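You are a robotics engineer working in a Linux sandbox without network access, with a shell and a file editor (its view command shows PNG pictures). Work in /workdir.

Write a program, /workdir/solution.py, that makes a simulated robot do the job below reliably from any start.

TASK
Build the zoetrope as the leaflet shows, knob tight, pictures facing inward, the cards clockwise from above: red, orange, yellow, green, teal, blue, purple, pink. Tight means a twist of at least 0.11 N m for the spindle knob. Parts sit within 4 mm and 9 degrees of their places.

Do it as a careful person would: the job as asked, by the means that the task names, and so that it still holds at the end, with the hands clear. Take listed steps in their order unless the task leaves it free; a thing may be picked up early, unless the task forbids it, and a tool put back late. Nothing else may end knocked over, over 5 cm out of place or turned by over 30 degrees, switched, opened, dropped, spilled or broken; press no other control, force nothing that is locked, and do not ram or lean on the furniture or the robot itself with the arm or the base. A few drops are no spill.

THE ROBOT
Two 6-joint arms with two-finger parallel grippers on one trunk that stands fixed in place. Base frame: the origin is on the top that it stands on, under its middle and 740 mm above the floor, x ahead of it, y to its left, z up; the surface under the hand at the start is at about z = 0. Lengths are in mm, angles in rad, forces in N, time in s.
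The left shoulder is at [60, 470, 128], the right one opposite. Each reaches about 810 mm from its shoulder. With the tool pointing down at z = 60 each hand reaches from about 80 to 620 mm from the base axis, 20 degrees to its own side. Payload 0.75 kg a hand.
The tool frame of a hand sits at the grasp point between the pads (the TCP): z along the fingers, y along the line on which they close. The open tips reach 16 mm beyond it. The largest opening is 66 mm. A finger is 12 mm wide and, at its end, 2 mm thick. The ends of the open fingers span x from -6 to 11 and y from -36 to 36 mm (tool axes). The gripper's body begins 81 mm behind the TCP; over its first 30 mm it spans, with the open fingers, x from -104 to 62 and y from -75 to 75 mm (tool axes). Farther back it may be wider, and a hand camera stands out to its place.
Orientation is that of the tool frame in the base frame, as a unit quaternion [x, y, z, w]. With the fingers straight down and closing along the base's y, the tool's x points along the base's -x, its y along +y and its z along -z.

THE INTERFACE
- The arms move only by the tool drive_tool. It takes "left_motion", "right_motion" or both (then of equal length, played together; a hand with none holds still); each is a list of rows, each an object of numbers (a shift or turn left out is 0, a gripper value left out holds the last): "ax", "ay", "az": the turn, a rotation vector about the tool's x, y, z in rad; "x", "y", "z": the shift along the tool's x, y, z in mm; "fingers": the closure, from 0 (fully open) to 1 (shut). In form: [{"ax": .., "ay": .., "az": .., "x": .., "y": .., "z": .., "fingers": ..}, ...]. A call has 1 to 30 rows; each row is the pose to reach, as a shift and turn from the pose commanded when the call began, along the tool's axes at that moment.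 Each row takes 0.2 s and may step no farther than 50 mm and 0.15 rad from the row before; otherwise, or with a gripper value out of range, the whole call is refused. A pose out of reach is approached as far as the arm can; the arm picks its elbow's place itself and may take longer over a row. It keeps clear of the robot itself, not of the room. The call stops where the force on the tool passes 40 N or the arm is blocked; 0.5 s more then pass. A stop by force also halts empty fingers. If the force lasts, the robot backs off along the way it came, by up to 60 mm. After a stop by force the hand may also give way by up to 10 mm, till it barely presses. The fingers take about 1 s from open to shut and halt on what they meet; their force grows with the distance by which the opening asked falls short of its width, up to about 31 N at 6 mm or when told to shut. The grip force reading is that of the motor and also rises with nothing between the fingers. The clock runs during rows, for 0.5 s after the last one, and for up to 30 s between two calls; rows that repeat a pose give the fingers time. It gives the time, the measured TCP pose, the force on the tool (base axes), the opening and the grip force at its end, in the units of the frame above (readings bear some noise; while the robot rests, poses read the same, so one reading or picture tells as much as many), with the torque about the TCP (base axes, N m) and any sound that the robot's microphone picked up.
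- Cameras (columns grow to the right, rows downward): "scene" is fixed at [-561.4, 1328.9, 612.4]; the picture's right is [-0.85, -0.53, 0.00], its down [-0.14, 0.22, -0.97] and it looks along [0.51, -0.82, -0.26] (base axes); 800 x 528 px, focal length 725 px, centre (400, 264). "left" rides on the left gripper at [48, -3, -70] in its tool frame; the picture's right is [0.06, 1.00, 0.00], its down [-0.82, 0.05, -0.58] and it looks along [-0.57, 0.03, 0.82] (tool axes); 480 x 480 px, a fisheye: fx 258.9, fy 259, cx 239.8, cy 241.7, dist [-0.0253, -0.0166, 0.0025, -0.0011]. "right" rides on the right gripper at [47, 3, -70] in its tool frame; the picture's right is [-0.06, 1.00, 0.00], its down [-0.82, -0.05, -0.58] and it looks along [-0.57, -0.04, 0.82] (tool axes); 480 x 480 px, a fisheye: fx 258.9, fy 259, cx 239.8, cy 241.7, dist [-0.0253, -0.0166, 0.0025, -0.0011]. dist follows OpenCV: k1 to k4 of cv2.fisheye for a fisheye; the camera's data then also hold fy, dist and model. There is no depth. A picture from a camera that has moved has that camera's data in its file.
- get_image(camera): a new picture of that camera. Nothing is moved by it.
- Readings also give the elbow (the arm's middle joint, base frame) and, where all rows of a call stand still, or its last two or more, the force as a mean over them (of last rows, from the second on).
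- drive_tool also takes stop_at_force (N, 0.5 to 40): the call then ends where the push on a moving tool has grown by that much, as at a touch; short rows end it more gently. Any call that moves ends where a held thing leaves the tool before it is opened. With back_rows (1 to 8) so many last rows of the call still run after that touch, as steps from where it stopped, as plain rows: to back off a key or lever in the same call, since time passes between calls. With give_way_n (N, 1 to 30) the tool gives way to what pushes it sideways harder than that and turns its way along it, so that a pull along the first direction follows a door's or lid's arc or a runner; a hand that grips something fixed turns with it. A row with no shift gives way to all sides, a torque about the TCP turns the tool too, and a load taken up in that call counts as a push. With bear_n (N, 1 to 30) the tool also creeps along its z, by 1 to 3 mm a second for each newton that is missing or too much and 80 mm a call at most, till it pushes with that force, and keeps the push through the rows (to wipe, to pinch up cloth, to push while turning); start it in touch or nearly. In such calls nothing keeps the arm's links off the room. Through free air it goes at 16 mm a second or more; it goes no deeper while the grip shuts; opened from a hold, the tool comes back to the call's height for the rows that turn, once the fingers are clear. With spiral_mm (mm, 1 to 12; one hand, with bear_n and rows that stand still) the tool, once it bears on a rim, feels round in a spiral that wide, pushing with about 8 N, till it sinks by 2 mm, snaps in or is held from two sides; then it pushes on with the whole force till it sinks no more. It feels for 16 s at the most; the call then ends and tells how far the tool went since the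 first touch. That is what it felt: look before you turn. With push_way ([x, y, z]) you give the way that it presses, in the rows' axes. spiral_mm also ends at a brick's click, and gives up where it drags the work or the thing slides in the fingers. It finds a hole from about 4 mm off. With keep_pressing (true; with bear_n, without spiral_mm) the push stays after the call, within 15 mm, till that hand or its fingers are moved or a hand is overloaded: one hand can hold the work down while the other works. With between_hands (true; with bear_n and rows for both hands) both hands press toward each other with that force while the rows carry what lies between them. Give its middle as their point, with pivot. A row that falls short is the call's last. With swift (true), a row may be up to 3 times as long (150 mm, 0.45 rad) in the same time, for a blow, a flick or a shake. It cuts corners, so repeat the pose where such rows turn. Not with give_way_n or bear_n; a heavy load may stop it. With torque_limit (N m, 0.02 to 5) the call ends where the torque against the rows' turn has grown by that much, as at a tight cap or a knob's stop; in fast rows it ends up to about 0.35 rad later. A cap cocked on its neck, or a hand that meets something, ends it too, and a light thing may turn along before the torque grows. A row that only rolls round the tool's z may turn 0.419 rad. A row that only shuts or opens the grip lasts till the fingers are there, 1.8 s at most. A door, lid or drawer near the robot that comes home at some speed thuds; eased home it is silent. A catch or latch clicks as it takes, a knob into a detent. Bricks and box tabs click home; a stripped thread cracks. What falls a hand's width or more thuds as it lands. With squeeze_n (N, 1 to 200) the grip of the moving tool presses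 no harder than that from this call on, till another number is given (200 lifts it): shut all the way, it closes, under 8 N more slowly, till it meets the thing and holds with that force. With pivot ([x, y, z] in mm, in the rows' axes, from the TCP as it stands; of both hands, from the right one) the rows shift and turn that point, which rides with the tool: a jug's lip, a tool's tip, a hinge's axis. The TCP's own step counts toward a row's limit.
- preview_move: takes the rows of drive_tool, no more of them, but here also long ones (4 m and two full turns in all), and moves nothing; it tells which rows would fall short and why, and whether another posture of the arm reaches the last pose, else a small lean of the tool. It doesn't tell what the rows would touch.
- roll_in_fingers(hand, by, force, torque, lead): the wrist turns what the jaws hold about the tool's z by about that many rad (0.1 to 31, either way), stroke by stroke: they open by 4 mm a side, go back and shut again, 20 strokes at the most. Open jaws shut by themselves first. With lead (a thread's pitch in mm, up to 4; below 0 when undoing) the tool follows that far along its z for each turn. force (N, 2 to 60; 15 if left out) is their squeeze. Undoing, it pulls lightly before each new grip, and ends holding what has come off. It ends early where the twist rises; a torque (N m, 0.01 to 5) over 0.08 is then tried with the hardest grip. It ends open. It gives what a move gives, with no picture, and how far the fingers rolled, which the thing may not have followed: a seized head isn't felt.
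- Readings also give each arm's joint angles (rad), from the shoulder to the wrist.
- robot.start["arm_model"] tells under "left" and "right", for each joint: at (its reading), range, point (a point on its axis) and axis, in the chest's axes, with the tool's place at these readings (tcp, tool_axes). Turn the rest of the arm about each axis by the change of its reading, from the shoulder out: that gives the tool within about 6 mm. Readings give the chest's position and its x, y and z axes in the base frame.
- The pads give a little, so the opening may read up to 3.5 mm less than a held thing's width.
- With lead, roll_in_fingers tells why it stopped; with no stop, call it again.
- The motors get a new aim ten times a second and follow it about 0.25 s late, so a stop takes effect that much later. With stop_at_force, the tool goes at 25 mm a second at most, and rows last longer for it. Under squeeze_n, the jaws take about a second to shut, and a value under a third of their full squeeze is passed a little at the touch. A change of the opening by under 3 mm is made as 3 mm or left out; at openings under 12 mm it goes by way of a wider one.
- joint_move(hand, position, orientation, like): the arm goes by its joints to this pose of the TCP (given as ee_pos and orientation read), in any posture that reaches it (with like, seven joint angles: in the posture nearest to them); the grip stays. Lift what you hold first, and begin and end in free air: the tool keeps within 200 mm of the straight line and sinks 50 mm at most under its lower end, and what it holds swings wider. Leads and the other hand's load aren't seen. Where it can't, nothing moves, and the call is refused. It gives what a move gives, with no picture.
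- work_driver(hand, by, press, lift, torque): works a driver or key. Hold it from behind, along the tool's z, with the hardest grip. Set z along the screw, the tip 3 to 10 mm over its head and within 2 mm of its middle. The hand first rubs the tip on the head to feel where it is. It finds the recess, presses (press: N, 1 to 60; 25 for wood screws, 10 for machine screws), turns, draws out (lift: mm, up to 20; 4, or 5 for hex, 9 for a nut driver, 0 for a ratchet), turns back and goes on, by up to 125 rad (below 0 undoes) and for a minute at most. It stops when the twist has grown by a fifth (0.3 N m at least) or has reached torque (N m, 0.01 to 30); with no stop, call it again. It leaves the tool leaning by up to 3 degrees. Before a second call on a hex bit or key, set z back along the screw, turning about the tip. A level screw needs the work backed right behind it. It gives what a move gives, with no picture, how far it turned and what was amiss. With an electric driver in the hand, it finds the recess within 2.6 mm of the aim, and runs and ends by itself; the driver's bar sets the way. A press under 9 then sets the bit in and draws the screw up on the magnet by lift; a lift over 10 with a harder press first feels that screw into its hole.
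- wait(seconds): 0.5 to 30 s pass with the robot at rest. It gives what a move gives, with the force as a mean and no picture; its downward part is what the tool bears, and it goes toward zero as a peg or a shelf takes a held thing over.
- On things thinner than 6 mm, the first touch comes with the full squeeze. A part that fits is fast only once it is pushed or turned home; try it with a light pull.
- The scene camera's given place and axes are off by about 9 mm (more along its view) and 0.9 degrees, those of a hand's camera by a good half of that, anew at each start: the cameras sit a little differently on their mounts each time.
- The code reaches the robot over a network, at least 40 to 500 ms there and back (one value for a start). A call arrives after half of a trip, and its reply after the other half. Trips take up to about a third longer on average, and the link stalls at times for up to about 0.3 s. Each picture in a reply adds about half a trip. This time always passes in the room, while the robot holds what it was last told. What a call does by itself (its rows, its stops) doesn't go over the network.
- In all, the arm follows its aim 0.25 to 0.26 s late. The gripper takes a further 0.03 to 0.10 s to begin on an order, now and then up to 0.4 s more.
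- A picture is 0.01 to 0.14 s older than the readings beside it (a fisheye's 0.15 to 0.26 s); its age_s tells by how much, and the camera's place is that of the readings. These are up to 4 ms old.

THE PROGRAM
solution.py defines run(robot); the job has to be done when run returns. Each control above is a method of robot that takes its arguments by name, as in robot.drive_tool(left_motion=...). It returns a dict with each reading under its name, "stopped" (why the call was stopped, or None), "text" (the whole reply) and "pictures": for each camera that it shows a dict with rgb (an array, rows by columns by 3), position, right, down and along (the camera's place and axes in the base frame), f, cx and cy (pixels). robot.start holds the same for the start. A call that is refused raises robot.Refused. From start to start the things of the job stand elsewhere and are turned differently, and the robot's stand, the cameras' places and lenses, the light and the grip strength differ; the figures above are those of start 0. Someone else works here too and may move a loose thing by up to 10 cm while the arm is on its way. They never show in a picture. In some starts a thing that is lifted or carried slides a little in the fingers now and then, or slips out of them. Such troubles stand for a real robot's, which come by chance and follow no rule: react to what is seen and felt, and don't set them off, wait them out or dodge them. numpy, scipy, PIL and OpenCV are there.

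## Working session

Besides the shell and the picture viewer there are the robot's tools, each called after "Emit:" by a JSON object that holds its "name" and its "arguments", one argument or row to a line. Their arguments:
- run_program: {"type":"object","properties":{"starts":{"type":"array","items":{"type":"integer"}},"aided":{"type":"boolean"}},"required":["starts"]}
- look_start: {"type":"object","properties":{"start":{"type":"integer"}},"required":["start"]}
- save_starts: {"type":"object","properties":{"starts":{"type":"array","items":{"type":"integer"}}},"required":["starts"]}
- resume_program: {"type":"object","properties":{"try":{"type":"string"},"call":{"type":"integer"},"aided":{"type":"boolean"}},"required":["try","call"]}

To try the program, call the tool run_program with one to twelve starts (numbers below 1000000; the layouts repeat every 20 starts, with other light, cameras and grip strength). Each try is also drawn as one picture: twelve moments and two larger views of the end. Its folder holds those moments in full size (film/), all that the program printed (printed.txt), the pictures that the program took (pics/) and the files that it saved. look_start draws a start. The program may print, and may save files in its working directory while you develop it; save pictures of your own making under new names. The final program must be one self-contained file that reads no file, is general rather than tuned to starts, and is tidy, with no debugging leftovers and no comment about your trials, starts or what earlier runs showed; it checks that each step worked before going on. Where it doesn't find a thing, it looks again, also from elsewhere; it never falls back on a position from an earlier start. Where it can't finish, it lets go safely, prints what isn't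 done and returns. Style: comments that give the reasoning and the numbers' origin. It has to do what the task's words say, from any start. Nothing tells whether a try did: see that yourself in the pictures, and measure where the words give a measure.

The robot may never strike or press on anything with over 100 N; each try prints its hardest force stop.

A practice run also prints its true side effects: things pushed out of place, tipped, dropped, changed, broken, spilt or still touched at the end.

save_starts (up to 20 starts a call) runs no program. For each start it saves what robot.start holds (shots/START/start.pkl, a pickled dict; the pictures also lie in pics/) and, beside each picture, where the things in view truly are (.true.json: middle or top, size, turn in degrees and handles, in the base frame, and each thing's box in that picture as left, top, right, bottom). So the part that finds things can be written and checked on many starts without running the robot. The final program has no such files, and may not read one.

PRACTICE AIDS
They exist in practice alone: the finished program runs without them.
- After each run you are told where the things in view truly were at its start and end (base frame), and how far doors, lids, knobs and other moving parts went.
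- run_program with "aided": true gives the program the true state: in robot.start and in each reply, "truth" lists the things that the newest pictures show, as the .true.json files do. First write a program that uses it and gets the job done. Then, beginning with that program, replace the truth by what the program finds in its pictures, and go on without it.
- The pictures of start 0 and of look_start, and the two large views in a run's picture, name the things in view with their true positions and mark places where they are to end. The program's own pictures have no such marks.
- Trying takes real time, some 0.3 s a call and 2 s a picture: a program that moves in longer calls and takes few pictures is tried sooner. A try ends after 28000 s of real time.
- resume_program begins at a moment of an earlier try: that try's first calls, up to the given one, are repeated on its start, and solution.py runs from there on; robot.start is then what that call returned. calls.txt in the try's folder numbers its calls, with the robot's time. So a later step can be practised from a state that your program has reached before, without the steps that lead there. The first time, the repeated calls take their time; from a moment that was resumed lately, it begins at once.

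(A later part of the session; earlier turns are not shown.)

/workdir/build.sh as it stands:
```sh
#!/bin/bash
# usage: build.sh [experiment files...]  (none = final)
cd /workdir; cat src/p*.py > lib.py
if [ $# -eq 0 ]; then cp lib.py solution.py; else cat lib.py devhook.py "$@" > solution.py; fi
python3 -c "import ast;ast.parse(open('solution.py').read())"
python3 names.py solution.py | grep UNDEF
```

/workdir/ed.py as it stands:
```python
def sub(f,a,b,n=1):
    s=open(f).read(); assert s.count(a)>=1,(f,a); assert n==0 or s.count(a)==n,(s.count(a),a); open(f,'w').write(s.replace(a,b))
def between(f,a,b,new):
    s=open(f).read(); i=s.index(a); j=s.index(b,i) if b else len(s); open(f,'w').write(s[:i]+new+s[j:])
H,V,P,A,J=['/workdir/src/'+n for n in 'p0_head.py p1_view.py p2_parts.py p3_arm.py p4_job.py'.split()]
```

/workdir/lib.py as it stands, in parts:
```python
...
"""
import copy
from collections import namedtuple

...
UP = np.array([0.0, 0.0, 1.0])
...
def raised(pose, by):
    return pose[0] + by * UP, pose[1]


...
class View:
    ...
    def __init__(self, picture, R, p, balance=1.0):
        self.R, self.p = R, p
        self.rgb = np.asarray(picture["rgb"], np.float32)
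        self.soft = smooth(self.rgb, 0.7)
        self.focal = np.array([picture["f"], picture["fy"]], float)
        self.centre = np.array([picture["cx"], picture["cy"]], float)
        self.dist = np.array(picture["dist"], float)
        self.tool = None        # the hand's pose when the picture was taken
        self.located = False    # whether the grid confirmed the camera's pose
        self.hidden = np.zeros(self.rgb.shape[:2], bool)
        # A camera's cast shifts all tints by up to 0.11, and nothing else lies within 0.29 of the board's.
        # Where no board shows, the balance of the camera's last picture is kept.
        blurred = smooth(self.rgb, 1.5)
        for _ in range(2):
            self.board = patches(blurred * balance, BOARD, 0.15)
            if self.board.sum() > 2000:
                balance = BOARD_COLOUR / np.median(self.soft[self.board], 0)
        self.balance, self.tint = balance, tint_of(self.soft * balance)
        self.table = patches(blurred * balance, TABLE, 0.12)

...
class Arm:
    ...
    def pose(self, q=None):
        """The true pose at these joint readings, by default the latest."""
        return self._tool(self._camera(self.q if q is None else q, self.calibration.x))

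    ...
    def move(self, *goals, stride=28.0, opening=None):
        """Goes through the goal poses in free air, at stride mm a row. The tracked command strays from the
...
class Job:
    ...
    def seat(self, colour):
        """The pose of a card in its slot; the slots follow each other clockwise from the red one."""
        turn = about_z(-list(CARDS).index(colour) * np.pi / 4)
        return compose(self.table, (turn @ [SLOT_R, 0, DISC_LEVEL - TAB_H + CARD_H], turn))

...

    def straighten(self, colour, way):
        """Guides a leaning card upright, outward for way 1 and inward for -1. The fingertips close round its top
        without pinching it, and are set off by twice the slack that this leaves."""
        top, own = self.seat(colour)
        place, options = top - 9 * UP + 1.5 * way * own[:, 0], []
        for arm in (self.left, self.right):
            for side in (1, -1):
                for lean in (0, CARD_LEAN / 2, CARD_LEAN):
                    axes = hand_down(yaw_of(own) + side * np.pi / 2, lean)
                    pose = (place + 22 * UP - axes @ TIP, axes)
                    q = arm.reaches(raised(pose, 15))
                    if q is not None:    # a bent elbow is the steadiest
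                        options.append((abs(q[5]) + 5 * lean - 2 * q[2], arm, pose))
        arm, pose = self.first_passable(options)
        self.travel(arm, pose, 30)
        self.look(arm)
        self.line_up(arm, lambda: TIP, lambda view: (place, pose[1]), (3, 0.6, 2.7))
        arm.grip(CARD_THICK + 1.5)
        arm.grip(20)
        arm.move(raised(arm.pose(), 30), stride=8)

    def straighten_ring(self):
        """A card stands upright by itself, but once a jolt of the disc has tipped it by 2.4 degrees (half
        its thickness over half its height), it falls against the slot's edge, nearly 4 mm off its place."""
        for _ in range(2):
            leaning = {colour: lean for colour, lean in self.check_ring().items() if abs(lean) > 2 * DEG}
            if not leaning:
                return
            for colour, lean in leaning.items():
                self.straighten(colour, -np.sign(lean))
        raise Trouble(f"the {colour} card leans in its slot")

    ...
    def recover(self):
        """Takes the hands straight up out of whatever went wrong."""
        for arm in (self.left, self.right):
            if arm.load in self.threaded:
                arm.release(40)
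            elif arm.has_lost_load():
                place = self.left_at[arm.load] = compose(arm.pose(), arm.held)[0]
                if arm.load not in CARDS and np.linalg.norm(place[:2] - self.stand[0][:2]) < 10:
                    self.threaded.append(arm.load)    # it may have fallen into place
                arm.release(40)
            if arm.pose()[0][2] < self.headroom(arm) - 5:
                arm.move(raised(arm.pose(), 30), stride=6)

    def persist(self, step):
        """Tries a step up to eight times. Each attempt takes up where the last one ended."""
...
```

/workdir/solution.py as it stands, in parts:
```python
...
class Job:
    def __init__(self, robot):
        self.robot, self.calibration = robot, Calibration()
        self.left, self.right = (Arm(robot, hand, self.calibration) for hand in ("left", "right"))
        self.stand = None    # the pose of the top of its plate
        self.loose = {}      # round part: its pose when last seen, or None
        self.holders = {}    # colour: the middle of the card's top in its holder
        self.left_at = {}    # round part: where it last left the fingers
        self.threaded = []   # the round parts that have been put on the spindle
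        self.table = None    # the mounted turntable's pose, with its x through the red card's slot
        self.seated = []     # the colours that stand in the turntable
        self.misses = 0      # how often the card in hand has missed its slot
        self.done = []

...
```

Emit:
{"name": "run_program", "arguments": {
  "starts": [300,303,304,308,309,310,313,314,315,316,318,319],
  "aided": true
}}

```text
start 300: the program ran to its end; ended at 1318 s after 769 calls; force stops 0; side effects: none; picture: runs/046_start300/film.png
truly, at the start (base frame, mm): bearing collar middle [252.0, -110.0, 15.0], turned 69.0 degrees; slotted turntable middle [285.0, 259.0, 22.0], turned 104.0 degrees; red picture card middle [433.0, 161.0, 49.0], turned -90.0 degrees; orange picture card middle [348.0, -199.0, 49.0], turned -90.0 degrees; yellow picture card middle [433.0, -184.0, 49.0], turned -90.0 degrees; green picture card middle [433.0, 91.0, 49.0], turned -90.0 degrees; teal picture card middle [348.0, -284.0, 49.0], turned -90.0 degrees; blue picture card middle [433.0, -324.0, 49.0], turned -90.0 degrees; purple picture card middle [433.0, 231.0, 49.0], turned -90.0 degrees; pink picture card middle [433.0, -254.0, 49.0], turned -90.0 degrees; spindle knob middle [470.0, -397.0, 10.0], turned 97.0 degrees; spindle stand middle [358.0, -49.0, 45.0], turned -90.0 degrees; zoetrope kit board middle [348.0, -49.0, 13.0], turned -90.0 degrees; zoetrope leaflet middle [627.0, -104.0, 133.0], turned -84.0 degrees
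truly, at the end (base frame, mm): slotted turntable middle [358.0, -48.0, 56.0], turned -36.0 degrees; red picture card middle [367.0, -109.0, 81.0], turned -171.0 degrees; orange picture card middle [322.0, -98.0, 81.0], turned 144.0 degrees; yellow picture card middle [297.0, -58.0, 81.0], turned 99.0 degrees; green picture card middle [308.0, -12.0, 81.0], turned 54.0 degrees; teal picture card middle [348.0, 13.0, 81.0], turned 9.0 degrees; blue picture card middle [394.0, 2.0, 81.0], turned -36.0 degrees; purple picture card middle [419.0, -39.0, 81.0], turned -82.0 degrees; pink picture card middle [408.0, -85.0, 81.0], turned -127.0 degrees; spindle knob middle [358.0, -49.0, 79.0], turned 70.0 degrees; spindle stand middle [358.0, -49.0, 45.0], turned -90.0 degrees; zoetrope kit board middle [348.0, -49.0, 13.0], turned -90.0 degrees
The zoetrope is built.

start 303: the program ran to its end; ended at 1244 s after 880 calls; force stops 0; side effects: none; picture: runs/046_start303/film.png
truly, at the start (base frame, mm): bearing collar middle [149.0, -152.0, 8.0], turned 46.0 degrees; slotted turntable middle [296.0, 233.0, 22.0], turned 17.0 degrees; red picture card middle [433.0, 161.0, 49.0], turned -90.0 degrees; orange picture card middle [348.0, -199.0, 49.0], turned -90.0 degrees; yellow picture card middle [433.0, -184.0, 49.0], turned -90.0 degrees; green picture card middle [433.0, 91.0, 49.0], turned -90.0 degrees; teal picture card middle [348.0, -284.0, 49.0], turned -90.0 degrees; blue picture card middle [433.0, -324.0, 49.0], turned -90.0 degrees; purple picture card middle [433.0, 231.0, 49.0], turned -90.0 degrees; pink picture card middle [433.0, -254.0, 49.0], turned -90.0 degrees; spindle knob middle [381.0, -384.0, 14.0], turned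 -20.0 degrees; spindle stand middle [358.0, -49.0, 45.0], turned -90.0 degrees; zoetrope kit board middle [348.0, -49.0, 13.0], turned -90.0 degrees; zoetrope leaflet middle [619.0, 75.0, 133.0], turned -96.0 degrees
truly, at the end (base frame, mm): slotted turntable middle [357.0, -49.0, 56.0], turned -132.0 degrees; red picture card middle [360.0, -111.0, 81.0], turned -177.0 degrees; orange picture card middle [316.0, -95.0, 81.0], turned 138.0 degrees; yellow picture card middle [295.0, -52.0, 81.0], turned 93.0 degrees; green picture card middle [311.0, -7.0, 81.0], turned 48.0 degrees; teal picture card middle [355.0, 13.0, 81.0], turned 3.0 degrees; blue picture card middle [399.0, -3.0, 81.0], turned -42.0 degrees; purple picture card middle [419.0, -46.0, 81.0], turned -87.0 degrees; pink picture card middle [403.0, -91.0, 81.0], turned -132.0 degrees; spindle knob middle [357.0, -49.0, 79.0], turned 42.0 degrees; spindle stand middle [357.0, -49.0, 45.0], turned -90.0 degrees; zoetrope kit board middle [348.0, -49.0, 13.0], turned -90.0 degrees; zoetrope leaflet middle [619.0, 75.0, 133.0], turned -96.0 degrees
The zoetrope is built.

start 304: the program ran to its end; ended at 1507 s after 857 calls; force stops 0; side effects: none; picture: runs/046_start304/film.png
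truly, at the start (base frame, mm): bearing collar middle [211.0, -168.0, 13.0], turned -104.0 degrees; slotted turntable middle [306.0, 122.0, 22.0], turned 34.0 degrees; red picture card middle [433.0, 161.0, 49.0], turned -90.0 degrees; orange picture card middle [348.0, -199.0, 49.0], turned -90.0 degrees; yellow picture card middle [433.0, -184.0, 49.0], turned -90.0 degrees; green picture card middle [433.0, 91.0, 49.0], turned -90.0 degrees; teal picture card middle [348.0, -284.0, 49.0], turned -90.0 degrees; blue picture card middle [433.0, -324.0, 49.0], turned -90.0 degrees; purple picture card middle [433.0, 231.0, 49.0], turned -90.0 degrees; pink picture card middle [433.0, -254.0, 49.0], turned -90.0 degrees; spindle knob middle [475.0, -325.0, 14.0], turned -132.0 degrees; spindle stand middle [358.0, -49.0, 45.0], turned -90.0 degrees; zoetrope kit board middle [348.0, -49.0, 13.0], turned -90.0 degrees; zoetrope leaflet middle [648.0, -51.0, 133.0], turned -81.0 degrees
truly, at the end (base frame, mm): slotted turntable middle [358.0, -49.0, 56.0], turned -91.0 degrees; red picture card middle [357.0, -111.0, 81.0], turned 179.0 degrees; orange picture card middle [313.0, -92.0, 81.0], turned 134.0 degrees; yellow picture card middle [296.0, -48.0, 81.0], turned 89.0 degrees; green picture card middle [315.0, -5.0, 81.0], turned 44.0 degrees; teal picture card middle [358.0, 13.0, 81.0], turned -1.0 degrees; blue picture card middle [402.0, -6.0, 81.0], turned -45.0 degrees; purple picture card middle [420.0, -50.0, 81.0], turned -90.0 degrees; pink picture card middle [401.0, -93.0, 81.0], turned -136.0 degrees; spindle knob middle [358.0, -49.0, 79.0], turned 109.0 degrees; spindle stand middle [358.0, -49.0, 45.0], turned -90.0 degrees; zoetrope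 kit board middle [348.0, -49.0, 13.0], turned -90.0 degrees
The zoetrope is built.

start 308: the program ran to its end; ended at 1461 s after 823 calls; force stops 0; side effects: none; picture: runs/046_start308/film.png
truly, at the start (base frame, mm): bearing collar middle [157.0, -163.0, 8.0], turned 150.0 degrees; slotted turntable middle [269.0, 170.0, 22.0], turned -80.0 degrees; red picture card middle [433.0, 161.0, 49.0], turned -90.0 degrees; orange picture card middle [348.0, -199.0, 49.0], turned -90.0 degrees; yellow picture card middle [433.0, -184.0, 49.0], turned -90.0 degrees; green picture card middle [433.0, 91.0, 49.0], turned -90.0 degrees; teal picture card middle [348.0, -284.0, 49.0], turned -90.0 degrees; blue picture card middle [433.0, -324.0, 49.0], turned -90.0 degrees; purple picture card middle [433.0, 231.0, 49.0], turned -90.0 degrees; pink picture card middle [433.0, -254.0, 49.0], turned -90.0 degrees; spindle knob middle [476.0, -203.0, 14.0], turned -29.0 degrees; spindle stand middle [358.0, -49.0, 45.0], turned -90.0 degrees; zoetrope kit board middle [348.0, -49.0, 13.0], turned -90.0 degrees; zoetrope leaflet middle [639.0, 69.0, 133.0], turned -92.0 degrees
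truly, at the end (base frame, mm): slotted turntable middle [357.0, -49.0, 56.0], turned 134.0 degrees; red picture card middle [356.0, -111.0, 81.0], turned 179.0 degrees; orange picture card middle [313.0, -92.0, 81.0], turned 134.0 degrees; yellow picture card middle [295.0, -48.0, 81.0], turned 90.0 degrees; green picture card middle [314.0, -5.0, 81.0], turned 44.0 degrees; teal picture card middle [358.0, 13.0, 81.0], turned 0.0 degrees; blue picture card middle [402.0, -6.0, 81.0], turned -46.0 degrees; purple picture card middle [419.0, -49.0, 81.0], turned -91.0 degrees; pink picture card middle [400.0, -93.0, 81.0], turned -136.0 degrees; spindle knob middle [358.0, -49.0, 79.0], turned -146.0 degrees; spindle stand middle [358.0, -49.0, 45.0], turned -90.0 degrees; zoetrope kit board middle [348.0, -49.0, 13.0], turned -90.0 degrees
The zoetrope is built.

start 309: the program ran to its end; ended at 1271 s after 818 calls; force stops 0; side effects: none; picture: runs/046_start309/film.png
truly, at the start (base frame, mm): bearing collar middle [267.0, -125.0, 15.0], turned -107.0 degrees; slotted turntable middle [316.0, 120.0, 22.0], turned -46.0 degrees; red picture card middle [433.0, 161.0, 49.0], turned -90.0 degrees; orange picture card middle [348.0, -199.0, 49.0], turned -90.0 degrees; yellow picture card middle [433.0, -184.0, 49.0], turned -90.0 degrees; green picture card middle [433.0, 91.0, 49.0], turned -90.0 degrees; teal picture card middle [348.0, -284.0, 49.0], turned -90.0 degrees; blue picture card middle [433.0, -324.0, 49.0], turned -90.0 degrees; purple picture card middle [433.0, 231.0, 49.0], turned -90.0 degrees; pink picture card middle [433.0, -254.0, 49.0], turned -90.0 degrees; spindle knob middle [369.0, -336.0, 14.0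], turned -87.0 degrees; spindle stand middle [358.0, -49.0, 45.0], turned -90.0 degrees; zoetrope kit board middle [348.0, -49.0, 13.0], turned -90.0 degrees; zoetrope leaflet middle [642.0, -71.0, 133.0], turned -101.0 degrees
truly, at the end (base frame, mm): slotted turntable middle [357.0, -49.0, 56.0], turned -179.0 degrees; red picture card middle [359.0, -111.0, 81.0], turned -179.0 degrees; orange picture card middle [315.0, -94.0, 81.0], turned 136.0 degrees; yellow picture card middle [295.0, -51.0, 81.0], turned 91.0 degrees; green picture card middle [313.0, -6.0, 81.0], turned 46.0 degrees; teal picture card middle [356.0, 13.0, 81.0], turned 2.0 degrees; blue picture card middle [400.0, -5.0, 81.0], turned -43.0 degrees; purple picture card middle [419.0, -48.0, 81.0], turned -89.0 degrees; pink picture card middle [402.0, -92.0, 81.0], turned -133.0 degrees; spindle knob middle [357.0, -49.0, 79.0], turned 6.0 degrees; spindle stand middle [357.0, -49.0, 45.0], turned -90.0 degrees; zoetrope kit board middle [348.0, -49.0, 13.0], turned -90.0 degrees
The zoetrope is built.

start 310: the program ran to its end; ended at 1167 s after 772 calls; force stops 0; side effects: none; picture: runs/046_start310/film.png
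truly, at the start (base frame, mm): bearing collar middle [247.0, -83.0, 15.0], turned -99.0 degrees; slotted turntable middle [311.0, 263.0, 22.0], turned 111.0 degrees; red picture card middle [433.0, 161.0, 49.0], turned -90.0 degrees; orange picture card middle [348.0, -199.0, 49.0], turned -90.0 degrees; yellow picture card middle [433.0, -184.0, 49.0], turned -90.0 degrees; green picture card middle [433.0, 91.0, 49.0], turned -90.0 degrees; teal picture card middle [348.0, -284.0, 49.0], turned -90.0 degrees; blue picture card middle [433.0, -324.0, 49.0], turned -90.0 degrees; purple picture card middle [433.0, 231.0, 49.0], turned -90.0 degrees; pink picture card middle [433.0, -254.0, 49.0], turned -90.0 degrees; spindle knob middle [437.0, -395.0, 11.0], turned -144.0 degrees; spindle stand middle [358.0, -49.0, 45.0], turned -90.0 degrees; zoetrope kit board middle [348.0, -49.0, 13.0], turned -90.0 degrees; zoetrope leaflet middle [632.0, 4.0, 133.0], turned -85.0 degrees
truly, at the end (base frame, mm): slotted turntable middle [358.0, -49.0, 56.0], turned -46.0 degrees; red picture card middle [357.0, -110.0, 81.0], turned 179.0 degrees; orange picture card middle [313.0, -91.0, 81.0], turned 134.0 degrees; yellow picture card middle [296.0, -47.0, 81.0], turned 89.0 degrees; green picture card middle [315.0, -4.0, 81.0], turned 43.0 degrees; teal picture card middle [360.0, 13.0, 81.0], turned -1.0 degrees; blue picture card middle [403.0, -6.0, 81.0], turned -47.0 degrees; purple picture card middle [420.0, -50.0, 81.0], turned -92.0 degrees; pink picture card middle [401.0, -94.0, 81.0], turned -136.0 degrees; spindle knob middle [358.0, -49.0, 79.0], turned -164.0 degrees; spindle stand middle [358.0, -49.0, 45.0], turned -90.0 degrees; zoetrope kit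 board middle [348.0, -49.0, 13.0], turned -90.0 degrees
The zoetrope is built.

start 313: the program ran to its end; ended at 1228 s after 839 calls; force stops 0; side effects: none; picture: runs/046_start313/film.png
truly, at the start (base frame, mm): bearing collar middle [129.0, -139.0, 8.0], turned 149.0 degrees; slotted turntable middle [286.0, 173.0, 22.0], turned 139.0 degrees; red picture card middle [433.0, 161.0, 49.0], turned -90.0 degrees; orange picture card middle [348.0, -199.0, 49.0], turned -90.0 degrees; yellow picture card middle [433.0, -184.0, 49.0], turned -90.0 degrees; green picture card middle [433.0, 91.0, 49.0], turned -90.0 degrees; teal picture card middle [348.0, -284.0, 49.0], turned -90.0 degrees; blue picture card middle [433.0, -324.0, 49.0], turned -90.0 degrees; purple picture card middle [433.0, 231.0, 49.0], turned -90.0 degrees; pink picture card middle [433.0, -254.0, 49.0], turned -90.0 degrees; spindle knob middle [282.0, -26.0, 14.0], turned 12.0 degrees; spindle stand middle [358.0, -49.0, 45.0], turned -90.0 degrees; zoetrope kit board middle [348.0, -49.0, 13.0], turned -90.0 degrees; zoetrope leaflet middle [638.0, 54.0, 133.0], turned -94.0 degrees
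truly, at the end (base frame, mm): slotted turntable middle [358.0, -49.0, 56.0], turned -176.0 degrees; red picture card middle [362.0, -111.0, 81.0], turned -176.0 degrees; orange picture card middle [317.0, -95.0, 81.0], turned 138.0 degrees; yellow picture card middle [296.0, -53.0, 81.0], turned 94.0 degrees; green picture card middle [311.0, -8.0, 81.0], turned 49.0 degrees; teal picture card middle [354.0, 13.0, 81.0], turned 4.0 degrees; blue picture card middle [399.0, -2.0, 81.0], turned -41.0 degrees; purple picture card middle [420.0, -45.0, 81.0], turned -87.0 degrees; pink picture card middle [404.0, -90.0, 81.0], turned -131.0 degrees; spindle knob middle [358.0, -49.0, 79.0], turned 82.0 degrees; spindle stand middle [358.0, -49.0, 45.0], turned -91.0 degrees; zoetrope kit board middle [348.0, -49.0, 13.0], turned -90.0 degrees
The zoetrope is built.

start 314: the program ran to its end; ended at 1345 s after 756 calls; force stops 0; side effects: none; picture: runs/046_start314/film.png
truly, at the start (base frame, mm): bearing collar middle [209.0, -167.0, 12.0], turned 130.0 degrees; slotted turntable middle [275.0, 151.0, 22.0], turned 142.0 degrees; red picture card middle [433.0, 161.0, 49.0], turned -90.0 degrees; orange picture card middle [348.0, -199.0, 49.0], turned -90.0 degrees; yellow picture card middle [433.0, -184.0, 49.0], turned -90.0 degrees; green picture card middle [433.0, 91.0, 49.0], turned -90.0 degrees; teal picture card middle [348.0, -284.0, 49.0], turned -90.0 degrees; blue picture card middle [433.0, -324.0, 49.0], turned -90.0 degrees; purple picture card middle [433.0, 231.0, 49.0], turned -90.0 degrees; pink picture card middle [433.0, -254.0, 49.0], turned -90.0 degrees; spindle knob middle [297.0, -241.0, 14.0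], turned -81.0 degrees; spindle stand middle [358.0, -49.0, 45.0], turned -90.0 degrees; zoetrope kit board middle [348.0, -49.0, 13.0], turned -90.0 degrees; zoetrope leaflet middle [612.0, -140.0, 133.0], turned -86.0 degrees
truly, at the end (base frame, mm): slotted turntable middle [358.0, -49.0, 56.0], turned -1.0 degrees; red picture card middle [357.0, -111.0, 81.0], turned 179.0 degrees; orange picture card middle [314.0, -92.0, 81.0], turned 135.0 degrees; yellow picture card middle [296.0, -48.0, 81.0], turned 90.0 degrees; green picture card middle [315.0, -5.0, 81.0], turned 45.0 degrees; teal picture card middle [358.0, 13.0, 81.0], turned 0.0 degrees; blue picture card middle [402.0, -6.0, 81.0], turned -45.0 degrees; purple picture card middle [420.0, -49.0, 81.0], turned -91.0 degrees; pink picture card middle [401.0, -93.0, 81.0], turned -136.0 degrees; spindle knob middle [358.0, -49.0, 79.0], turned -18.0 degrees; spindle stand middle [358.0, -49.0, 45.0], turned -90.0 degrees; zoetrope kit board middle [348.0, -49.0, 13.0], turned -90.0 degrees; zoetrope leaflet middle [612.0, -140.0, 133.0], turned -86.0 degrees
The zoetrope is built.

start 315: the program ran to its end; ended at 1158 s after 805 calls; force stops 0; side effects: none; picture: runs/046_start315/film.png
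truly, at the start (base frame, mm): bearing collar middle [166.0, -84.0, 8.0], turned -139.0 degrees; slotted turntable middle [256.0, 165.0, 22.0], turned -34.0 degrees; red picture card middle [433.0, 161.0, 49.0], turned -90.0 degrees; orange picture card middle [348.0, -199.0, 49.0], turned -90.0 degrees; yellow picture card middle [433.0, -184.0, 49.0], turned -90.0 degrees; green picture card middle [433.0, 91.0, 49.0], turned -90.0 degrees; teal picture card middle [348.0, -284.0, 49.0], turned -90.0 degrees; blue picture card middle [433.0, -324.0, 49.0], turned -90.0 degrees; purple picture card middle [433.0, 231.0, 49.0], turned -90.0 degrees; pink picture card middle [433.0, -254.0, 49.0], turned -90.0 degrees; spindle knob middle [291.0, -345.0, 14.0], turned -97.0 degrees; spindle stand middle [358.0, -49.0, 45.0], turned -90.0 degrees; zoetrope kit board middle [348.0, -49.0, 13.0], turned -90.0 degrees; zoetrope leaflet middle [602.0, 33.0, 133.0], turned -88.0 degrees
truly, at the end (base frame, mm): slotted turntable middle [357.0, -49.0, 56.0], turned 178.0 degrees; red picture card middle [355.0, -111.0, 81.0], turned 178.0 degrees; orange picture card middle [312.0, -91.0, 81.0], turned 133.0 degrees; yellow picture card middle [295.0, -47.0, 81.0], turned 88.0 degrees; green picture card middle [315.0, -4.0, 81.0], turned 43.0 degrees; teal picture card middle [360.0, 13.0, 81.0], turned -2.0 degrees; blue picture card middle [403.0, -7.0, 81.0], turned -46.0 degrees; purple picture card middle [419.0, -51.0, 81.0], turned -92.0 degrees; pink picture card middle [399.0, -95.0, 81.0], turned -136.0 degrees; spindle knob middle [358.0, -49.0, 79.0], turned -66.0 degrees; spindle stand middle [358.0, -49.0, 45.0], turned -90.0 degrees; zoetrope kit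 board middle [348.0, -49.0, 13.0], turned -90.0 degrees
The zoetrope is built.

start 316: the program ran to its end; ended at 1162 s after 800 calls; force stops 0; side effects: none; picture: runs/046_start316/film.png
truly, at the start (base frame, mm): bearing collar middle [182.0, -133.0, 15.0], turned -90.0 degrees; slotted turntable middle [256.0, 266.0, 22.0], turned 30.0 degrees; red picture card middle [383.0, 161.0, 49.0], turned -90.0 degrees; orange picture card middle [298.0, -199.0, 49.0], turned -90.0 degrees; yellow picture card middle [383.0, -184.0, 49.0], turned -90.0 degrees; green picture card middle [383.0, 91.0, 49.0], turned -90.0 degrees; teal picture card middle [298.0, -284.0, 49.0], turned -90.0 degrees; blue picture card middle [383.0, -324.0, 49.0], turned -90.0 degrees; purple picture card middle [383.0, 231.0, 49.0], turned -90.0 degrees; pink picture card middle [383.0, -254.0, 49.0], turned -90.0 degrees; spindle knob middle [414.0, -133.0, 14.0], turned 171.0 degrees; spindle stand middle [308.0, -49.0, 45.0], turned -90.0 degrees; zoetrope kit board middle [298.0, -49.0, 13.0], turned -90.0 degrees; zoetrope leaflet middle [572.0, -1.0, 133.0], turned -97.0 degrees
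truly, at the end (base frame, mm): slotted turntable middle [308.0, -49.0, 56.0], turned 90.0 degrees; red picture card middle [307.0, -111.0, 81.0], turned 180.0 degrees; orange picture card middle [263.0, -93.0, 81.0], turned 135.0 degrees; yellow picture card middle [245.0, -49.0, 81.0], turned 90.0 degrees; green picture card middle [264.0, -5.0, 81.0], turned 45.0 degrees; teal picture card middle [308.0, 13.0, 81.0], turned 0.0 degrees; blue picture card middle [352.0, -6.0, 81.0], turned -45.0 degrees; purple picture card middle [369.0, -49.0, 81.0], turned -90.0 degrees; pink picture card middle [351.0, -93.0, 81.0], turned -136.0 degrees; spindle knob middle [308.0, -49.0, 79.0], turned 44.0 degrees; spindle stand middle [308.0, -49.0, 45.0], turned -90.0 degrees; zoetrope kit board middle [298.0, -49.0, 13.0], turned -90.0 degrees
The zoetrope is built.

start 318: the program ran to its end; ended at 1151 s after 748 calls; force stops 0; side effects: none; picture: runs/046_start318/film.png
truly, at the start (base frame, mm): bearing collar middle [110.0, -82.0, 8.0], turned 85.0 degrees; slotted turntable middle [230.0, 240.0, 22.0], turned 72.0 degrees; red picture card middle [383.0, 161.0, 49.0], turned -90.0 degrees; orange picture card middle [298.0, -199.0, 49.0], turned -90.0 degrees; yellow picture card middle [383.0, -184.0, 49.0], turned -90.0 degrees; green picture card middle [383.0, 91.0, 49.0], turned -90.0 degrees; teal picture card middle [298.0, -284.0, 49.0], turned -90.0 degrees; blue picture card middle [383.0, -324.0, 49.0], turned -90.0 degrees; purple picture card middle [383.0, 231.0, 49.0], turned -90.0 degrees; pink picture card middle [383.0, -254.0, 49.0], turned -90.0 degrees; spindle knob middle [218.0, 54.0, 14.0], turned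 -87.0 degrees; spindle stand middle [308.0, -49.0, 45.0], turned -90.0 degrees; zoetrope kit board middle [298.0, -49.0, 13.0], turned -90.0 degrees; zoetrope leaflet middle [565.0, 61.0, 133.0], turned -87.0 degrees
truly, at the end (base frame, mm): slotted turntable middle [308.0, -49.0, 56.0], turned -90.0 degrees; red picture card middle [308.0, -111.0, 81.0], turned 180.0 degrees; orange picture card middle [264.0, -92.0, 81.0], turned 135.0 degrees; yellow picture card middle [246.0, -48.0, 81.0], turned 89.0 degrees; green picture card middle [264.0, -5.0, 81.0], turned 45.0 degrees; teal picture card middle [308.0, 13.0, 81.0], turned 0.0 degrees; blue picture card middle [352.0, -5.0, 81.0], turned -45.0 degrees; purple picture card middle [370.0, -49.0, 81.0], turned -90.0 degrees; pink picture card middle [351.0, -93.0, 81.0], turned -136.0 degrees; spindle knob middle [308.0, -49.0, 79.0], turned -96.0 degrees; spindle stand middle [308.0, -49.0, 45.0], turned -90.0 degrees; zoetrope kit board middle [298.0, -49.0, 13.0], turned -90.0 degrees; zoetrope leaflet middle [565.0, 61.0, 133.0], turned -87.0 degrees
The zoetrope is built.

start 319: the program ran to its end; ended at 1166 s after 772 calls; force stops 0; side effects: none; picture: runs/046_start319/film.png
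truly, at the start (base frame, mm): bearing collar middle [168.0, -106.0, 8.0], turned 169.0 degrees; slotted turntable middle [327.0, 136.0, 22.0], turned -108.0 degrees; red picture card middle [433.0, 161.0, 49.0], turned -90.0 degrees; orange picture card middle [348.0, -199.0, 49.0], turned -90.0 degrees; yellow picture card middle [433.0, -184.0, 49.0], turned -90.0 degrees; green picture card middle [433.0, 91.0, 49.0], turned -90.0 degrees; teal picture card middle [348.0, -284.0, 49.0], turned -90.0 degrees; blue picture card middle [433.0, -324.0, 49.0], turned -90.0 degrees; purple picture card middle [433.0, 231.0, 49.0], turned -90.0 degrees; pink picture card middle [433.0, -254.0, 49.0], turned -90.0 degrees; spindle knob middle [477.0, -140.0, 14.0], turned 11.0 degrees; spindle stand middle [358.0, -49.0, 45.0], turned -90.0 degrees; zoetrope kit board middle [348.0, -49.0, 13.0], turned -90.0 degrees; zoetrope leaflet middle [644.0, -135.0, 133.0], turned -100.0 degrees
truly, at the end (base frame, mm): slotted turntable middle [358.0, -49.0, 56.0], turned 90.0 degrees; red picture card middle [358.0, -111.0, 81.0], turned -179.0 degrees; orange picture card middle [314.0, -93.0, 81.0], turned 135.0 degrees; yellow picture card middle [296.0, -50.0, 81.0], turned 90.0 degrees; green picture card middle [314.0, -5.0, 81.0], turned 45.0 degrees; teal picture card middle [357.0, 13.0, 81.0], turned 0.0 degrees; blue picture card middle [401.0, -5.0, 81.0], turned -44.0 degrees; purple picture card middle [420.0, -49.0, 81.0], turned -90.0 degrees; pink picture card middle [402.0, -93.0, 81.0], turned -135.0 degrees; spindle knob middle [358.0, -49.0, 79.0], turned -106.0 degrees; spindle stand middle [358.0, -49.0, 45.0], turned -90.0 degrees; zoetrope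 kit board middle [348.0, -49.0, 13.0], turned -90.0 degrees; zoetrope leaflet middle [644.0, -135.0, 133.0], turned -100.0 degrees
The zoetrope is built.
```

```bash
cd /workdir; python3 sm.py 046 | cut -c1-330; grep -h DROPPED runs/046_*/log.txt
```

```text
046_start300  769 1318.0 203 | unloc 3 | ring no 0 | tw .01 .15 .15 .17 .18 .19 | knob 69 70 | cards -0/0 -0/0 -0/0 -0/0 -0/0 -0/0 -0/0 0/0
     ['the pink card has missed its slot', 'the pink card has missed its slot'] []
046_start303  880 1244.1 230 | unloc 0 | ring no 0 | tw .01 .12 .15 .16 .16 .15 .17 .18 .19 | knob 41 42 | cards 0/0 -0/0 0/0 0/0 0/0 0/0 0/0 0/0
     ['the purple card has missed its slot', 'the pink card has missed its slot', 'the yellow card leans in its slot', 'the yellow card leans in its slot'] []
046_start304  857 1506.5 225 | unloc 0 | ring no 0 | tw .04 .11 .14 .14 .17 .17 .18 .18 .20 | knob 108 109 | cards 0/0 0/0 0/0 -0/0 0/0 -0/0 0/0 -0/0
     ['the teal card has missed its slot'] []
046_start308  823 1460.5 192 | unloc 3 | ring no 0 | tw .01 .11 .16 .13 .16 .19 .19 | knob -147 -146 | cards 0/0 -0/0 0/0 -0/0 0/0 0/0 0/0 -0/0
046_start309  818 1270.7 216 | unloc 0 | ring no 0 | tw .00 .12 .15 .17 .17 .19 .21 | knob 5 6 | cards 0/0 -0/0 0/0 -0/0 0/0 -0/0 0/0 0/0
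     ['the green card has missed its slot', 'the green card has missed its slot', 'the pink card has missed its slot'] []
046_start310  772 1166.7 194 | unloc 2 | ring no 0 | tw .01 .09 .13 .14 .15 .14 .15 .16 .18 .18 .17 .21 | knob -164 -164 | cards -1/0 -0/0 0/0 0/0 0/0 0/0 0/0 0/0
046_start313  839 1228.2 212 | unloc 6 | ring no 0 | tw .02 .10 .16 .17 .20 | knob 82 82 | cards 0/0 -0/0 0/0 0/0 0/0 0/0 0/0 -0/0
     ['dropped', 'the pink card has missed its slot'] []
046_start314  756 1345.0 199 | unloc 2 | ring no 0 | tw .05 .08 .18 .17 .19 .21 | knob -19 -18 | cards 0/0 -0/0 0/0 -0/0 0/0 -0/0 0/0 -0/0
046_start315  805 1157.5 211 | unloc 0 | ring no 0 | tw .04 .15 .16 .18 .17 .18 .19 | knob -67 -66 | cards 0/0 -0/0 0/0 -0/0 0/0 0/0 0/0 0/0
     ['the green card leans in its slot', 'the green card leans in its slot'] []
046_start316  800 1162.0 213 | unloc 2 | ring no 0 | tw .04 .11 .20 .19 | knob 44 44 | cards 0/0 1/0 1/0 0/0 0/0 -0/0 -1/0 -0/0
     ['dropped', 'the teal card has missed its slot', 'the teal card has missed its slot'] []
046_start318  748 1151.1 196 | unloc 0 | ring no 0 | tw .03 .11 .13 .17 .16 .18 .21 | knob -96 -96 | cards 0/0 -0/0 0/0 0/0 0/0 0/0 0/0 -0/0
046_start319  772 1165.5 200 | unloc 0 | ring no 0 | tw .07 .12 .17 .16 .15 .19 .17 .21 | knob -107 -106 | cards 0/0 0/0 0/0 0/0 0/0 -0/0 0/0 0/0
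     ['the blue card has missed its slot'] []
DROPPED turntable at [ -6.5  46.9 125.6] d 48.08156984820291 -> T:[-10.  56.  61.] y130 t36
DROPPED turntable at [  4.8  37.4 126.6] d 38.728119914690325 -> T:[ 4. 48. 64.] y11 t39
```

```bash
cd /workdir && for k in 303 315; do echo == $k; awk '/CHECKPOINT straightening/,0' runs/046_start$k/log.txt | grep -v "see_stand\|passes\|move\|see_ring" | cut -c1-150 | head -60; done
```

```text
== 303
CHECKPOINT straightening call 761 t 1063.0
KNOB T:[ 9.  0. 79.] y42 t0
straighten_ring  [call 761 t 1063]
    look right -> v200  [ 32.3 -29.3 179.3][ -7.7   9.2 -49.9]  w66.0 
  ring yellow -5.9 T:[-50.  -3.  81.] y93 t5
  ring green -5.9 T:[-34.  39.  81.] y48 t5
  ring pink -4.4 T:[ 53. -40.  81.] y-132 t4
  straighten yellow 1.000 [call 764 t 1068]
    look right -> v201  [-54.8  -1.3 148.9][ 0.  -0.1 93.1]  w30.0 
    line_up right   (3 0.600 2.700) [call 769 t 1080]
      look right -> v202  [-54.6  -1.5 148.8][ 0.  -0.1 93.1]  w30.0 
      look right -> v203  [-54.3  -2.4 124.4][-0.1 -0.3 92.9]  w30.0 
      look right -> v204  [-53.1  -0.6 130.5][ 0.1  0.  92.9]  w30.0 
      look right -> v205  [-54.   -1.5 126.8][-0.2 -0.2 92.5]  w30.0 
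    line_up -> v205 
    grip 4.500 -> 3.900 
    grip 20 -> 20.100 
  straighten green 1.000 [call 785 t 1095]
    look right -> v206  [-35.9  44.2 149.8][-0.1  0.2 48.1]  w30.0 
    line_up right   (3 0.600 2.700) [call 789 t 1098]
      look right -> v207  [-36.   44.2 149.8][-0.1  0.2 48.1]  w30.0 
      look right -> v208  [-35.4  43.8 125.9][ 0.2 -0.  47.6]  w30.0 
    line_up -> v208 
    grip 4.500 -> 3.900 
    grip 20 -> 20.100 
  straighten pink 1.000 [call 797 t 1107]
    look right -> v209  [ 56.7 -40.7 148.4][ 0.1  0.3 47.8]  w30.0 
    line_up right   (3 0.600 2.700) [call 801 t 1110]
      look right -> v210  [ 55.  -39.2 148.5][ 0.1  0.3 47.7]  w30.0 
      look right -> v211  [ 57.5 -40.1 126.8][ 0.2  0.1 47.9]  w30.0 
      look right -> v212  [ 57.9 -41.5 127.1][ 0.4 -0.3 47.8]  w30.0 
    line_up -> v212 
    grip 4.500 -> 3.900 
    grip 20 -> 20.100 
    look right -> v213  [ 32.8 -29.9 179.9][ -7.9   9.  -49.7]  w66.0 
  ring yellow -4.0 T:[-51.  -3.  81.] y93 t3
  straighten yellow 1.000 [call 815 t 1126]
    look right -> v214  [-55.9  -1.4 148.7][-0.2 -0.3 92.9]  w30.0 
    line_up right   (3 0.600 2.700) [call 820 t 1138]
      look right -> v215  [-56.   -1.5 148.8][-0.3 -0.3 92.9]  w30.0 
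      look right -> v216  [-54.2  -1.7 129. ][-0.1 -0.2 93. ]  w30.0 
    line_up -> v216 
    grip 4.500 -> 3.900 
    grip 20 -> 20.100 
straighten_ring TROUBLE the yellow card leans in its slot
recover  [call 828 t 1146]
straighten_ring  [call 828 t 1146]
    look right -> v217  [ 33.2 -29.5 179.1][ -7.6   9.  -49.7]  w66.0 
  ring yellow -2.7 T:[-51.  -3.  81.] y93 t2
  straighten yellow 1.000 [call 831 t 1154]
    look right -> v218  [-55.1  -2.  148.9][-0.  -0.1 92.9]  w30.0 
    line_up right   (3 0.600 2.700) [call 836 t 1166]
      look right -> v219  [-55.2  -2.4 149.2][-0.  -0.1 92.9]  w30.0 
      look right -> v220  [-53.8  -1.9 126.9][ 0.1 -0.1 93. ]  w30.0 
    line_up -> v220 
    grip 4.500 -> 3.900 
    grip 20 -> 20.100 
    look right -> v221  [ 32.7 -29.6 179. ][ -7.8   9.  -49.6]  w65.4 
  ring yellow -3.3 T:[-51.  -3.  81.] y93 t3
  straighten yellow 1.000 [call 847 t 1182]
== 315
CHECKPOINT straightening call 735 t 1049.8
KNOB T:[10.  0. 79.] y-66 t0
straighten_ring  [call 735 t 1050]
    look right -> v192  [ 33.  -26.1 176.2][ -7.5   9.4 -50. ]  w66.0 
  ring green -5.4 T:[-31.  43.  81.] y43 t5
  straighten green 1.000 [call 738 t 1055]
    look right -> v193  [-33.2  46.1 149.4][ 0.  -0.4 44.7]  w30.0 
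    line_up right   (3 0.600 2.700) [call 742 t 1064]
      look right -> v194  [-33.4  45.9 148.1][-0.  -0.5 44.7]  w30.0 
      look right -> v195  [-32.5  46.2 128.6][-0.1  0.1 44.9]  w30.0 
    line_up -> v195 
    grip 4.500 -> 4.000 
    grip 20 -> 20.000 
    look right -> v196  [ 31.8 -27.4 175.1][ -7.8   9.  -49.8]  w65.5 
  ring green -4.3 T:[-31.  43.  81.] y43 t4
  straighten green 1.000 [call 753 t 1078]
    look right -> v197  [-33.1  46.5 148.1][ 0.1 -0.5 44.6]  w30.5 
    line_up right   (3 0.600 2.700) [call 757 t 1087]
      look right -> v198  [-33.1  46.5 148.2][ 0.1 -0.5 44.6]  w30.5 
      look right -> v199  [-33.3  47.  127.3][-0.1 -0.1 44.8]  w30.5 
      look right -> v200  [-32.6  46.1 127.4][ 0.1 -0.4 44.4]  w30.5 
    line_up -> v200 
    grip 4.500 -> 5.000 
    grip 20 -> 20.000 
straighten_ring TROUBLE the green card leans in its slot
recover  [call 768 t 1096]
straighten_ring  [call 768 t 1096]
    look right -> v201  [ 32.2 -27.4 175.4][ -7.9   9.  -50. ]  w65.8 
  ring green -3.5 T:[-32.  44.  81.] y43 t3
  straighten green 1.000 [call 771 t 1102]
    look right -> v202  [-33.8  46.2 149. ][ 0.2 -0.5 44.3]  w29.8 
    line_up right   (3 0.600 2.700) [call 775 t 1111]
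      look right -> v203  [-33.7  46.3 149.2][ 0.2 -0.5 44.3]  w29.8 
      look right -> v204  [-33.5  46.6 127.3][-0.  -0.2 44.6]  w29.8 
      look right -> v205  [-31.9  46.4 127.4][ 0.5 -0.2 44.6]  w29.8 
    line_up -> v205 
    grip 4.500 -> 3.500 
    grip 20 -> 19.500 
    look right -> v206  [ 31.3 -27.1 174.6][ -7.9   8.8 -50. ]  w66.0 
  ring green -3.4 T:[-32.  44.  81.] y43 t3
  straighten green 1.000 [call 789 t 1127]
    look right -> v207  [-33.   46.8 150.1][ 0.2 -0.3 44.4]  w30.0 
    line_up right   (3 0.600 2.700) [call 793 t 1137]
      look right -> v208  [-33.   46.8 150.2][ 0.2 -0.3 44.4]  w30.0 
      look right -> v209  [-32.7  46.4 127.5][-0.1 -0.2 44.7]  w30.0 
    line_up -> v209 
    grip 4.500 -> 4.000 
    grip 20 -> 20.000 
straighten_ring TROUBLE the green card leans in its slot
recover  [call 801 t 1145]
straighten_ring  [call 801 t 1145]
    look right -> v210  [ 32.  -27.2 176. ][ -7.8   9.1 -50. ]  w65.5 
END ['survey', 'collar', 'room for the turntable', 'turntable', 'knob', 'red card', 'orange card', 'yellow card', 'green card', 'teal card', 'blue car
```

```bash
cd /workdir && python3 - <<'E'
from ed import *
sub(J,'''    def straighten(self, colour, way):
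        """Guides a leaning card upright, outward for way 1 and inward for -1. The fingertips close round its top
        without pinching it, and are set off by twice the slack that this leaves."""
        top, own = self.seat(colour)
        place, options = top - 9 * UP + 1.5 * way * own[:, 0], []''','''    def straighten(self, colour, beyond):
        """Guides a leaning card upright. The fingertips close round its top without pinching it,
        this far outside the place where it belongs."""
        top, own = self.seat(colour)
        place, options = top - 9 * UP + beyond * own[:, 0], []''')
sub(J,'''        for _ in range(2):
            leaning = {''','''        for beyond in (1.5, 2.5):    # twice the slack between the fingertips, and more for a card that springs back
            leaning = {''')
sub(J,'self.straighten(colour, -np.sign(lean))','self.straighten(colour, -beyond * np.sign(lean))')
sub(J,'''                arm.move(raised(arm.pose(), 30), stride=6)

    def persist''','''                with contextlib.suppress(Trouble):    # the next attempt meets the same trouble, if it lasts
                    arm.move(raised(arm.pose(), 30), stride=6)

    def persist''')
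sub(H,'import copy\n','import contextlib\nimport copy\n')
E
./build.sh; python3 names.py lib.py all; awk 'length>135' solution.py | wc -l; awk 'length>120' solution.py | wc -l; sed -n '/def straighten_ring/,$p' solution.py; sed -n '/^def fit_turntable/,/^def find_stand/p' solution.py
```

```text
unused local p in residuals
unused local R in residuals
unused local slot in turntable_edges
unused local side in stand_edges
unused local low in panel_edges
unused local outside in tipped
unused local out in find_slots
unused local middle in fit_turntable
unused local first in find_part
unused local mouth in card_lean
unused local patch in search
unused local edges in height_on_spindle
unused local play in height_on_spindle
unused local reaches in height_on_spindle
unused local view in check_ring
unused globals ['run']
unused methods []
unknown attrs set()
0
32
    def straighten_ring(self):
        """A card stands upright by itself, but once a jolt of the disc has tipped it by 2.4 degrees (half
        its thickness over half its height), it falls against the slot's edge, nearly 4 mm off its place."""
        for beyond in (1.5, 2.5):    # twice the slack between the fingertips, and more for a card that springs back
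            leaning = {colour: lean for colour, lean in self.check_ring().items() if abs(lean) > 2 * DEG}
            if not leaning:
                return
            for colour, lean in leaning.items():
                self.straighten(colour, -beyond * np.sign(lean))
        raise Trouble(f"the {colour} card leans in its slot")

    # --- the whole ---

    def steps(self):
        yield "survey", self.survey
        yield COLLAR.name, lambda: self.mount(COLLAR)
        yield "room for the turntable", self.make_room
        yield HUB.name, lambda: self.mount(HUB)
        yield KNOB.name, lambda: self.mount(KNOB)
        for colour in CARDS:
            yield colour + " card", lambda: self.add_card(colour)
        yield "straightening the cards", self.straighten_ring

    def recover(self):
        """Takes the hands straight up out of whatever went wrong."""
        for arm in (self.left, self.right):
            if arm.load in self.threaded:
                arm.release(40)
            elif arm.has_lost_load():
                place = self.left_at[arm.load] = compose(arm.pose(), arm.held)[0]
                if arm.load not in CARDS and np.linalg.norm(place[:2] - self.stand[0][:2]) < 10:
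                    self.threaded.append(arm.load)    # it may have fallen into place
                arm.release(40)
            if arm.pose()[0][2] < self.headroom(arm) - 5:
                with contextlib.suppress(Trouble):    # the next attempt meets the same trouble, if it lasts
                    arm.move(raised(arm.pose(), 30), stride=6)

    def persist(self, step):
        """Tries a step up to eight times. Each attempt takes up where the last one ended."""
        for attempts_left in range(7, -1, -1):
            try:
                return step()
            except Trouble:
                self.recover()
                if not attempts_left:
                    raise

    def work(self):
        for name, step in self.steps():
            if name not in self.done:
                self.persist(step)
                self.done.append(name)

    def leave(self, arm):
        """Puts down what the hand still holds, and takes the hand clear."""
        if arm.load in CARDS:
            self.insert_card(arm, back=True)
        elif arm.load is not None:
            self.set_down(arm)
        self.park(arm)


def run(robot):
    job = Job(robot)
    try:
        job.work()
        print("The zoetrope is built.")
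    except Trouble as trouble:
        print(f"Stopped: {trouble}. Not done:", ", ".join(name for name, _ in job.steps() if name not in job.done))
    for arm in (job.left, job.right):
        try:
            job.persist(lambda: job.leave(arm))
        except Trouble as trouble:
            print(f"The {arm.hand} hand is not clear: {trouble}.")
def fit_turntable(view, hub, propped):
    """The loose turntable's pose, with its hub in the line of sight to this place, and how well it fits. It lies
    flat, or it is propped up at one side: by 9 degrees on the stand's plate, and by up to 36 on the spindle."""
    steps, poses = np.arange(-12.0, 12.1, 2), []
    turns = heading(np.arange(16) * np.pi / 8)[:, None] * np.array([[9], [18], [27], [36]]) * DEG
    for axes in [rot(turn) for turn in turns.reshape(-1, 3)] if propped else [np.eye(3)]:
        middle = view.on_level(view.pixels(hub), 27 + DISC_R * np.sin(tilt_of(axes))) - 7 * axes[:, 2]
        poses += [(middle + [x, y, z], axes) for x in steps for y in steps for z in ((0,) if propped else (-4, 0, 4))]
    play = 0.1 if propped else 0.02
    pose = fit_part([view], ring(DISC_R, DISC_LEVEL, 64), match_rim(view, poses), 3, [play, play, 0], (4, 3))[0]
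    edges = np.vstack([turntable_edges(), face_edges(HUB)])
    return fit_part([view], edges, find_slots(view, pose), 2, [1.5 * play, 1.5 * play, 0.1], (3, 2))


def fits_on_ledge(view, part, ledge):
    """Poses of a collar or knob that may have fallen on the stand or the turntable, and how well they fit.
    ledge is the middle of that top. The part need not stand out from it, so its whole width is scanned."""
    steps = np.arange(-60.0, 61, 24)
    tops = sorted((face_centre(view, part, ledge + [x, y, part.height]) for x in steps for y in steps), key=lambda top: -top[1])
    return [fit_part([view], face_edges(part), (top - part.height / 2 * UP, np.eye(3)), [3, 3, 0.3], 0, (4, 3, 2))
            for top, _ in tops[:5] if 12 < np.linalg.norm((top - ledge)[:2]) < DISC_R]


def find_part(views, part, ledge=None):
    """The pose of a loose round part in these views, or None. With a ledge, the part may have been dropped."""
    if part is HUB:    # a wooden hub in a grey disc
        fits = [fit_turntable(view, place, propped) for _, place, view in spots(views, 28.0, (wooden, 4, 12), (grey, 34, 54))[:3]
                for propped in {False, ledge is not None}]
    else:
        sightings = find_round(views, part)
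        fits = [fit_round([s for s in sightings if np.linalg.norm(s[1] - first[1]) < 12][:3], part) for first in sightings[:3]]
        fits += [] if ledge is None else fits_on_ledge(views[0], part, ledge)
    pose, match = max(fits, key=lambda fit: fit[1], default=(None, 0))
    return pose if match > 0.55 else None


def find_stand(views):
```

```bash
cd /workdir && python3 - <<'E'
from ed import *
sub(J,"self.left_at = {}    # round part: where it last left the fingers","self.left_at = {}    # part: where it last left the fingers")
E
./build.sh; cp solution.py final_047.py; grep -n "DEV\|pickle\|open(\|truth" solution.py; wc -l solution.py; md5sum solution.py
```

```text
1801 solution.py
c67fa183053813b74207d3f42ace2701  solution.py
```

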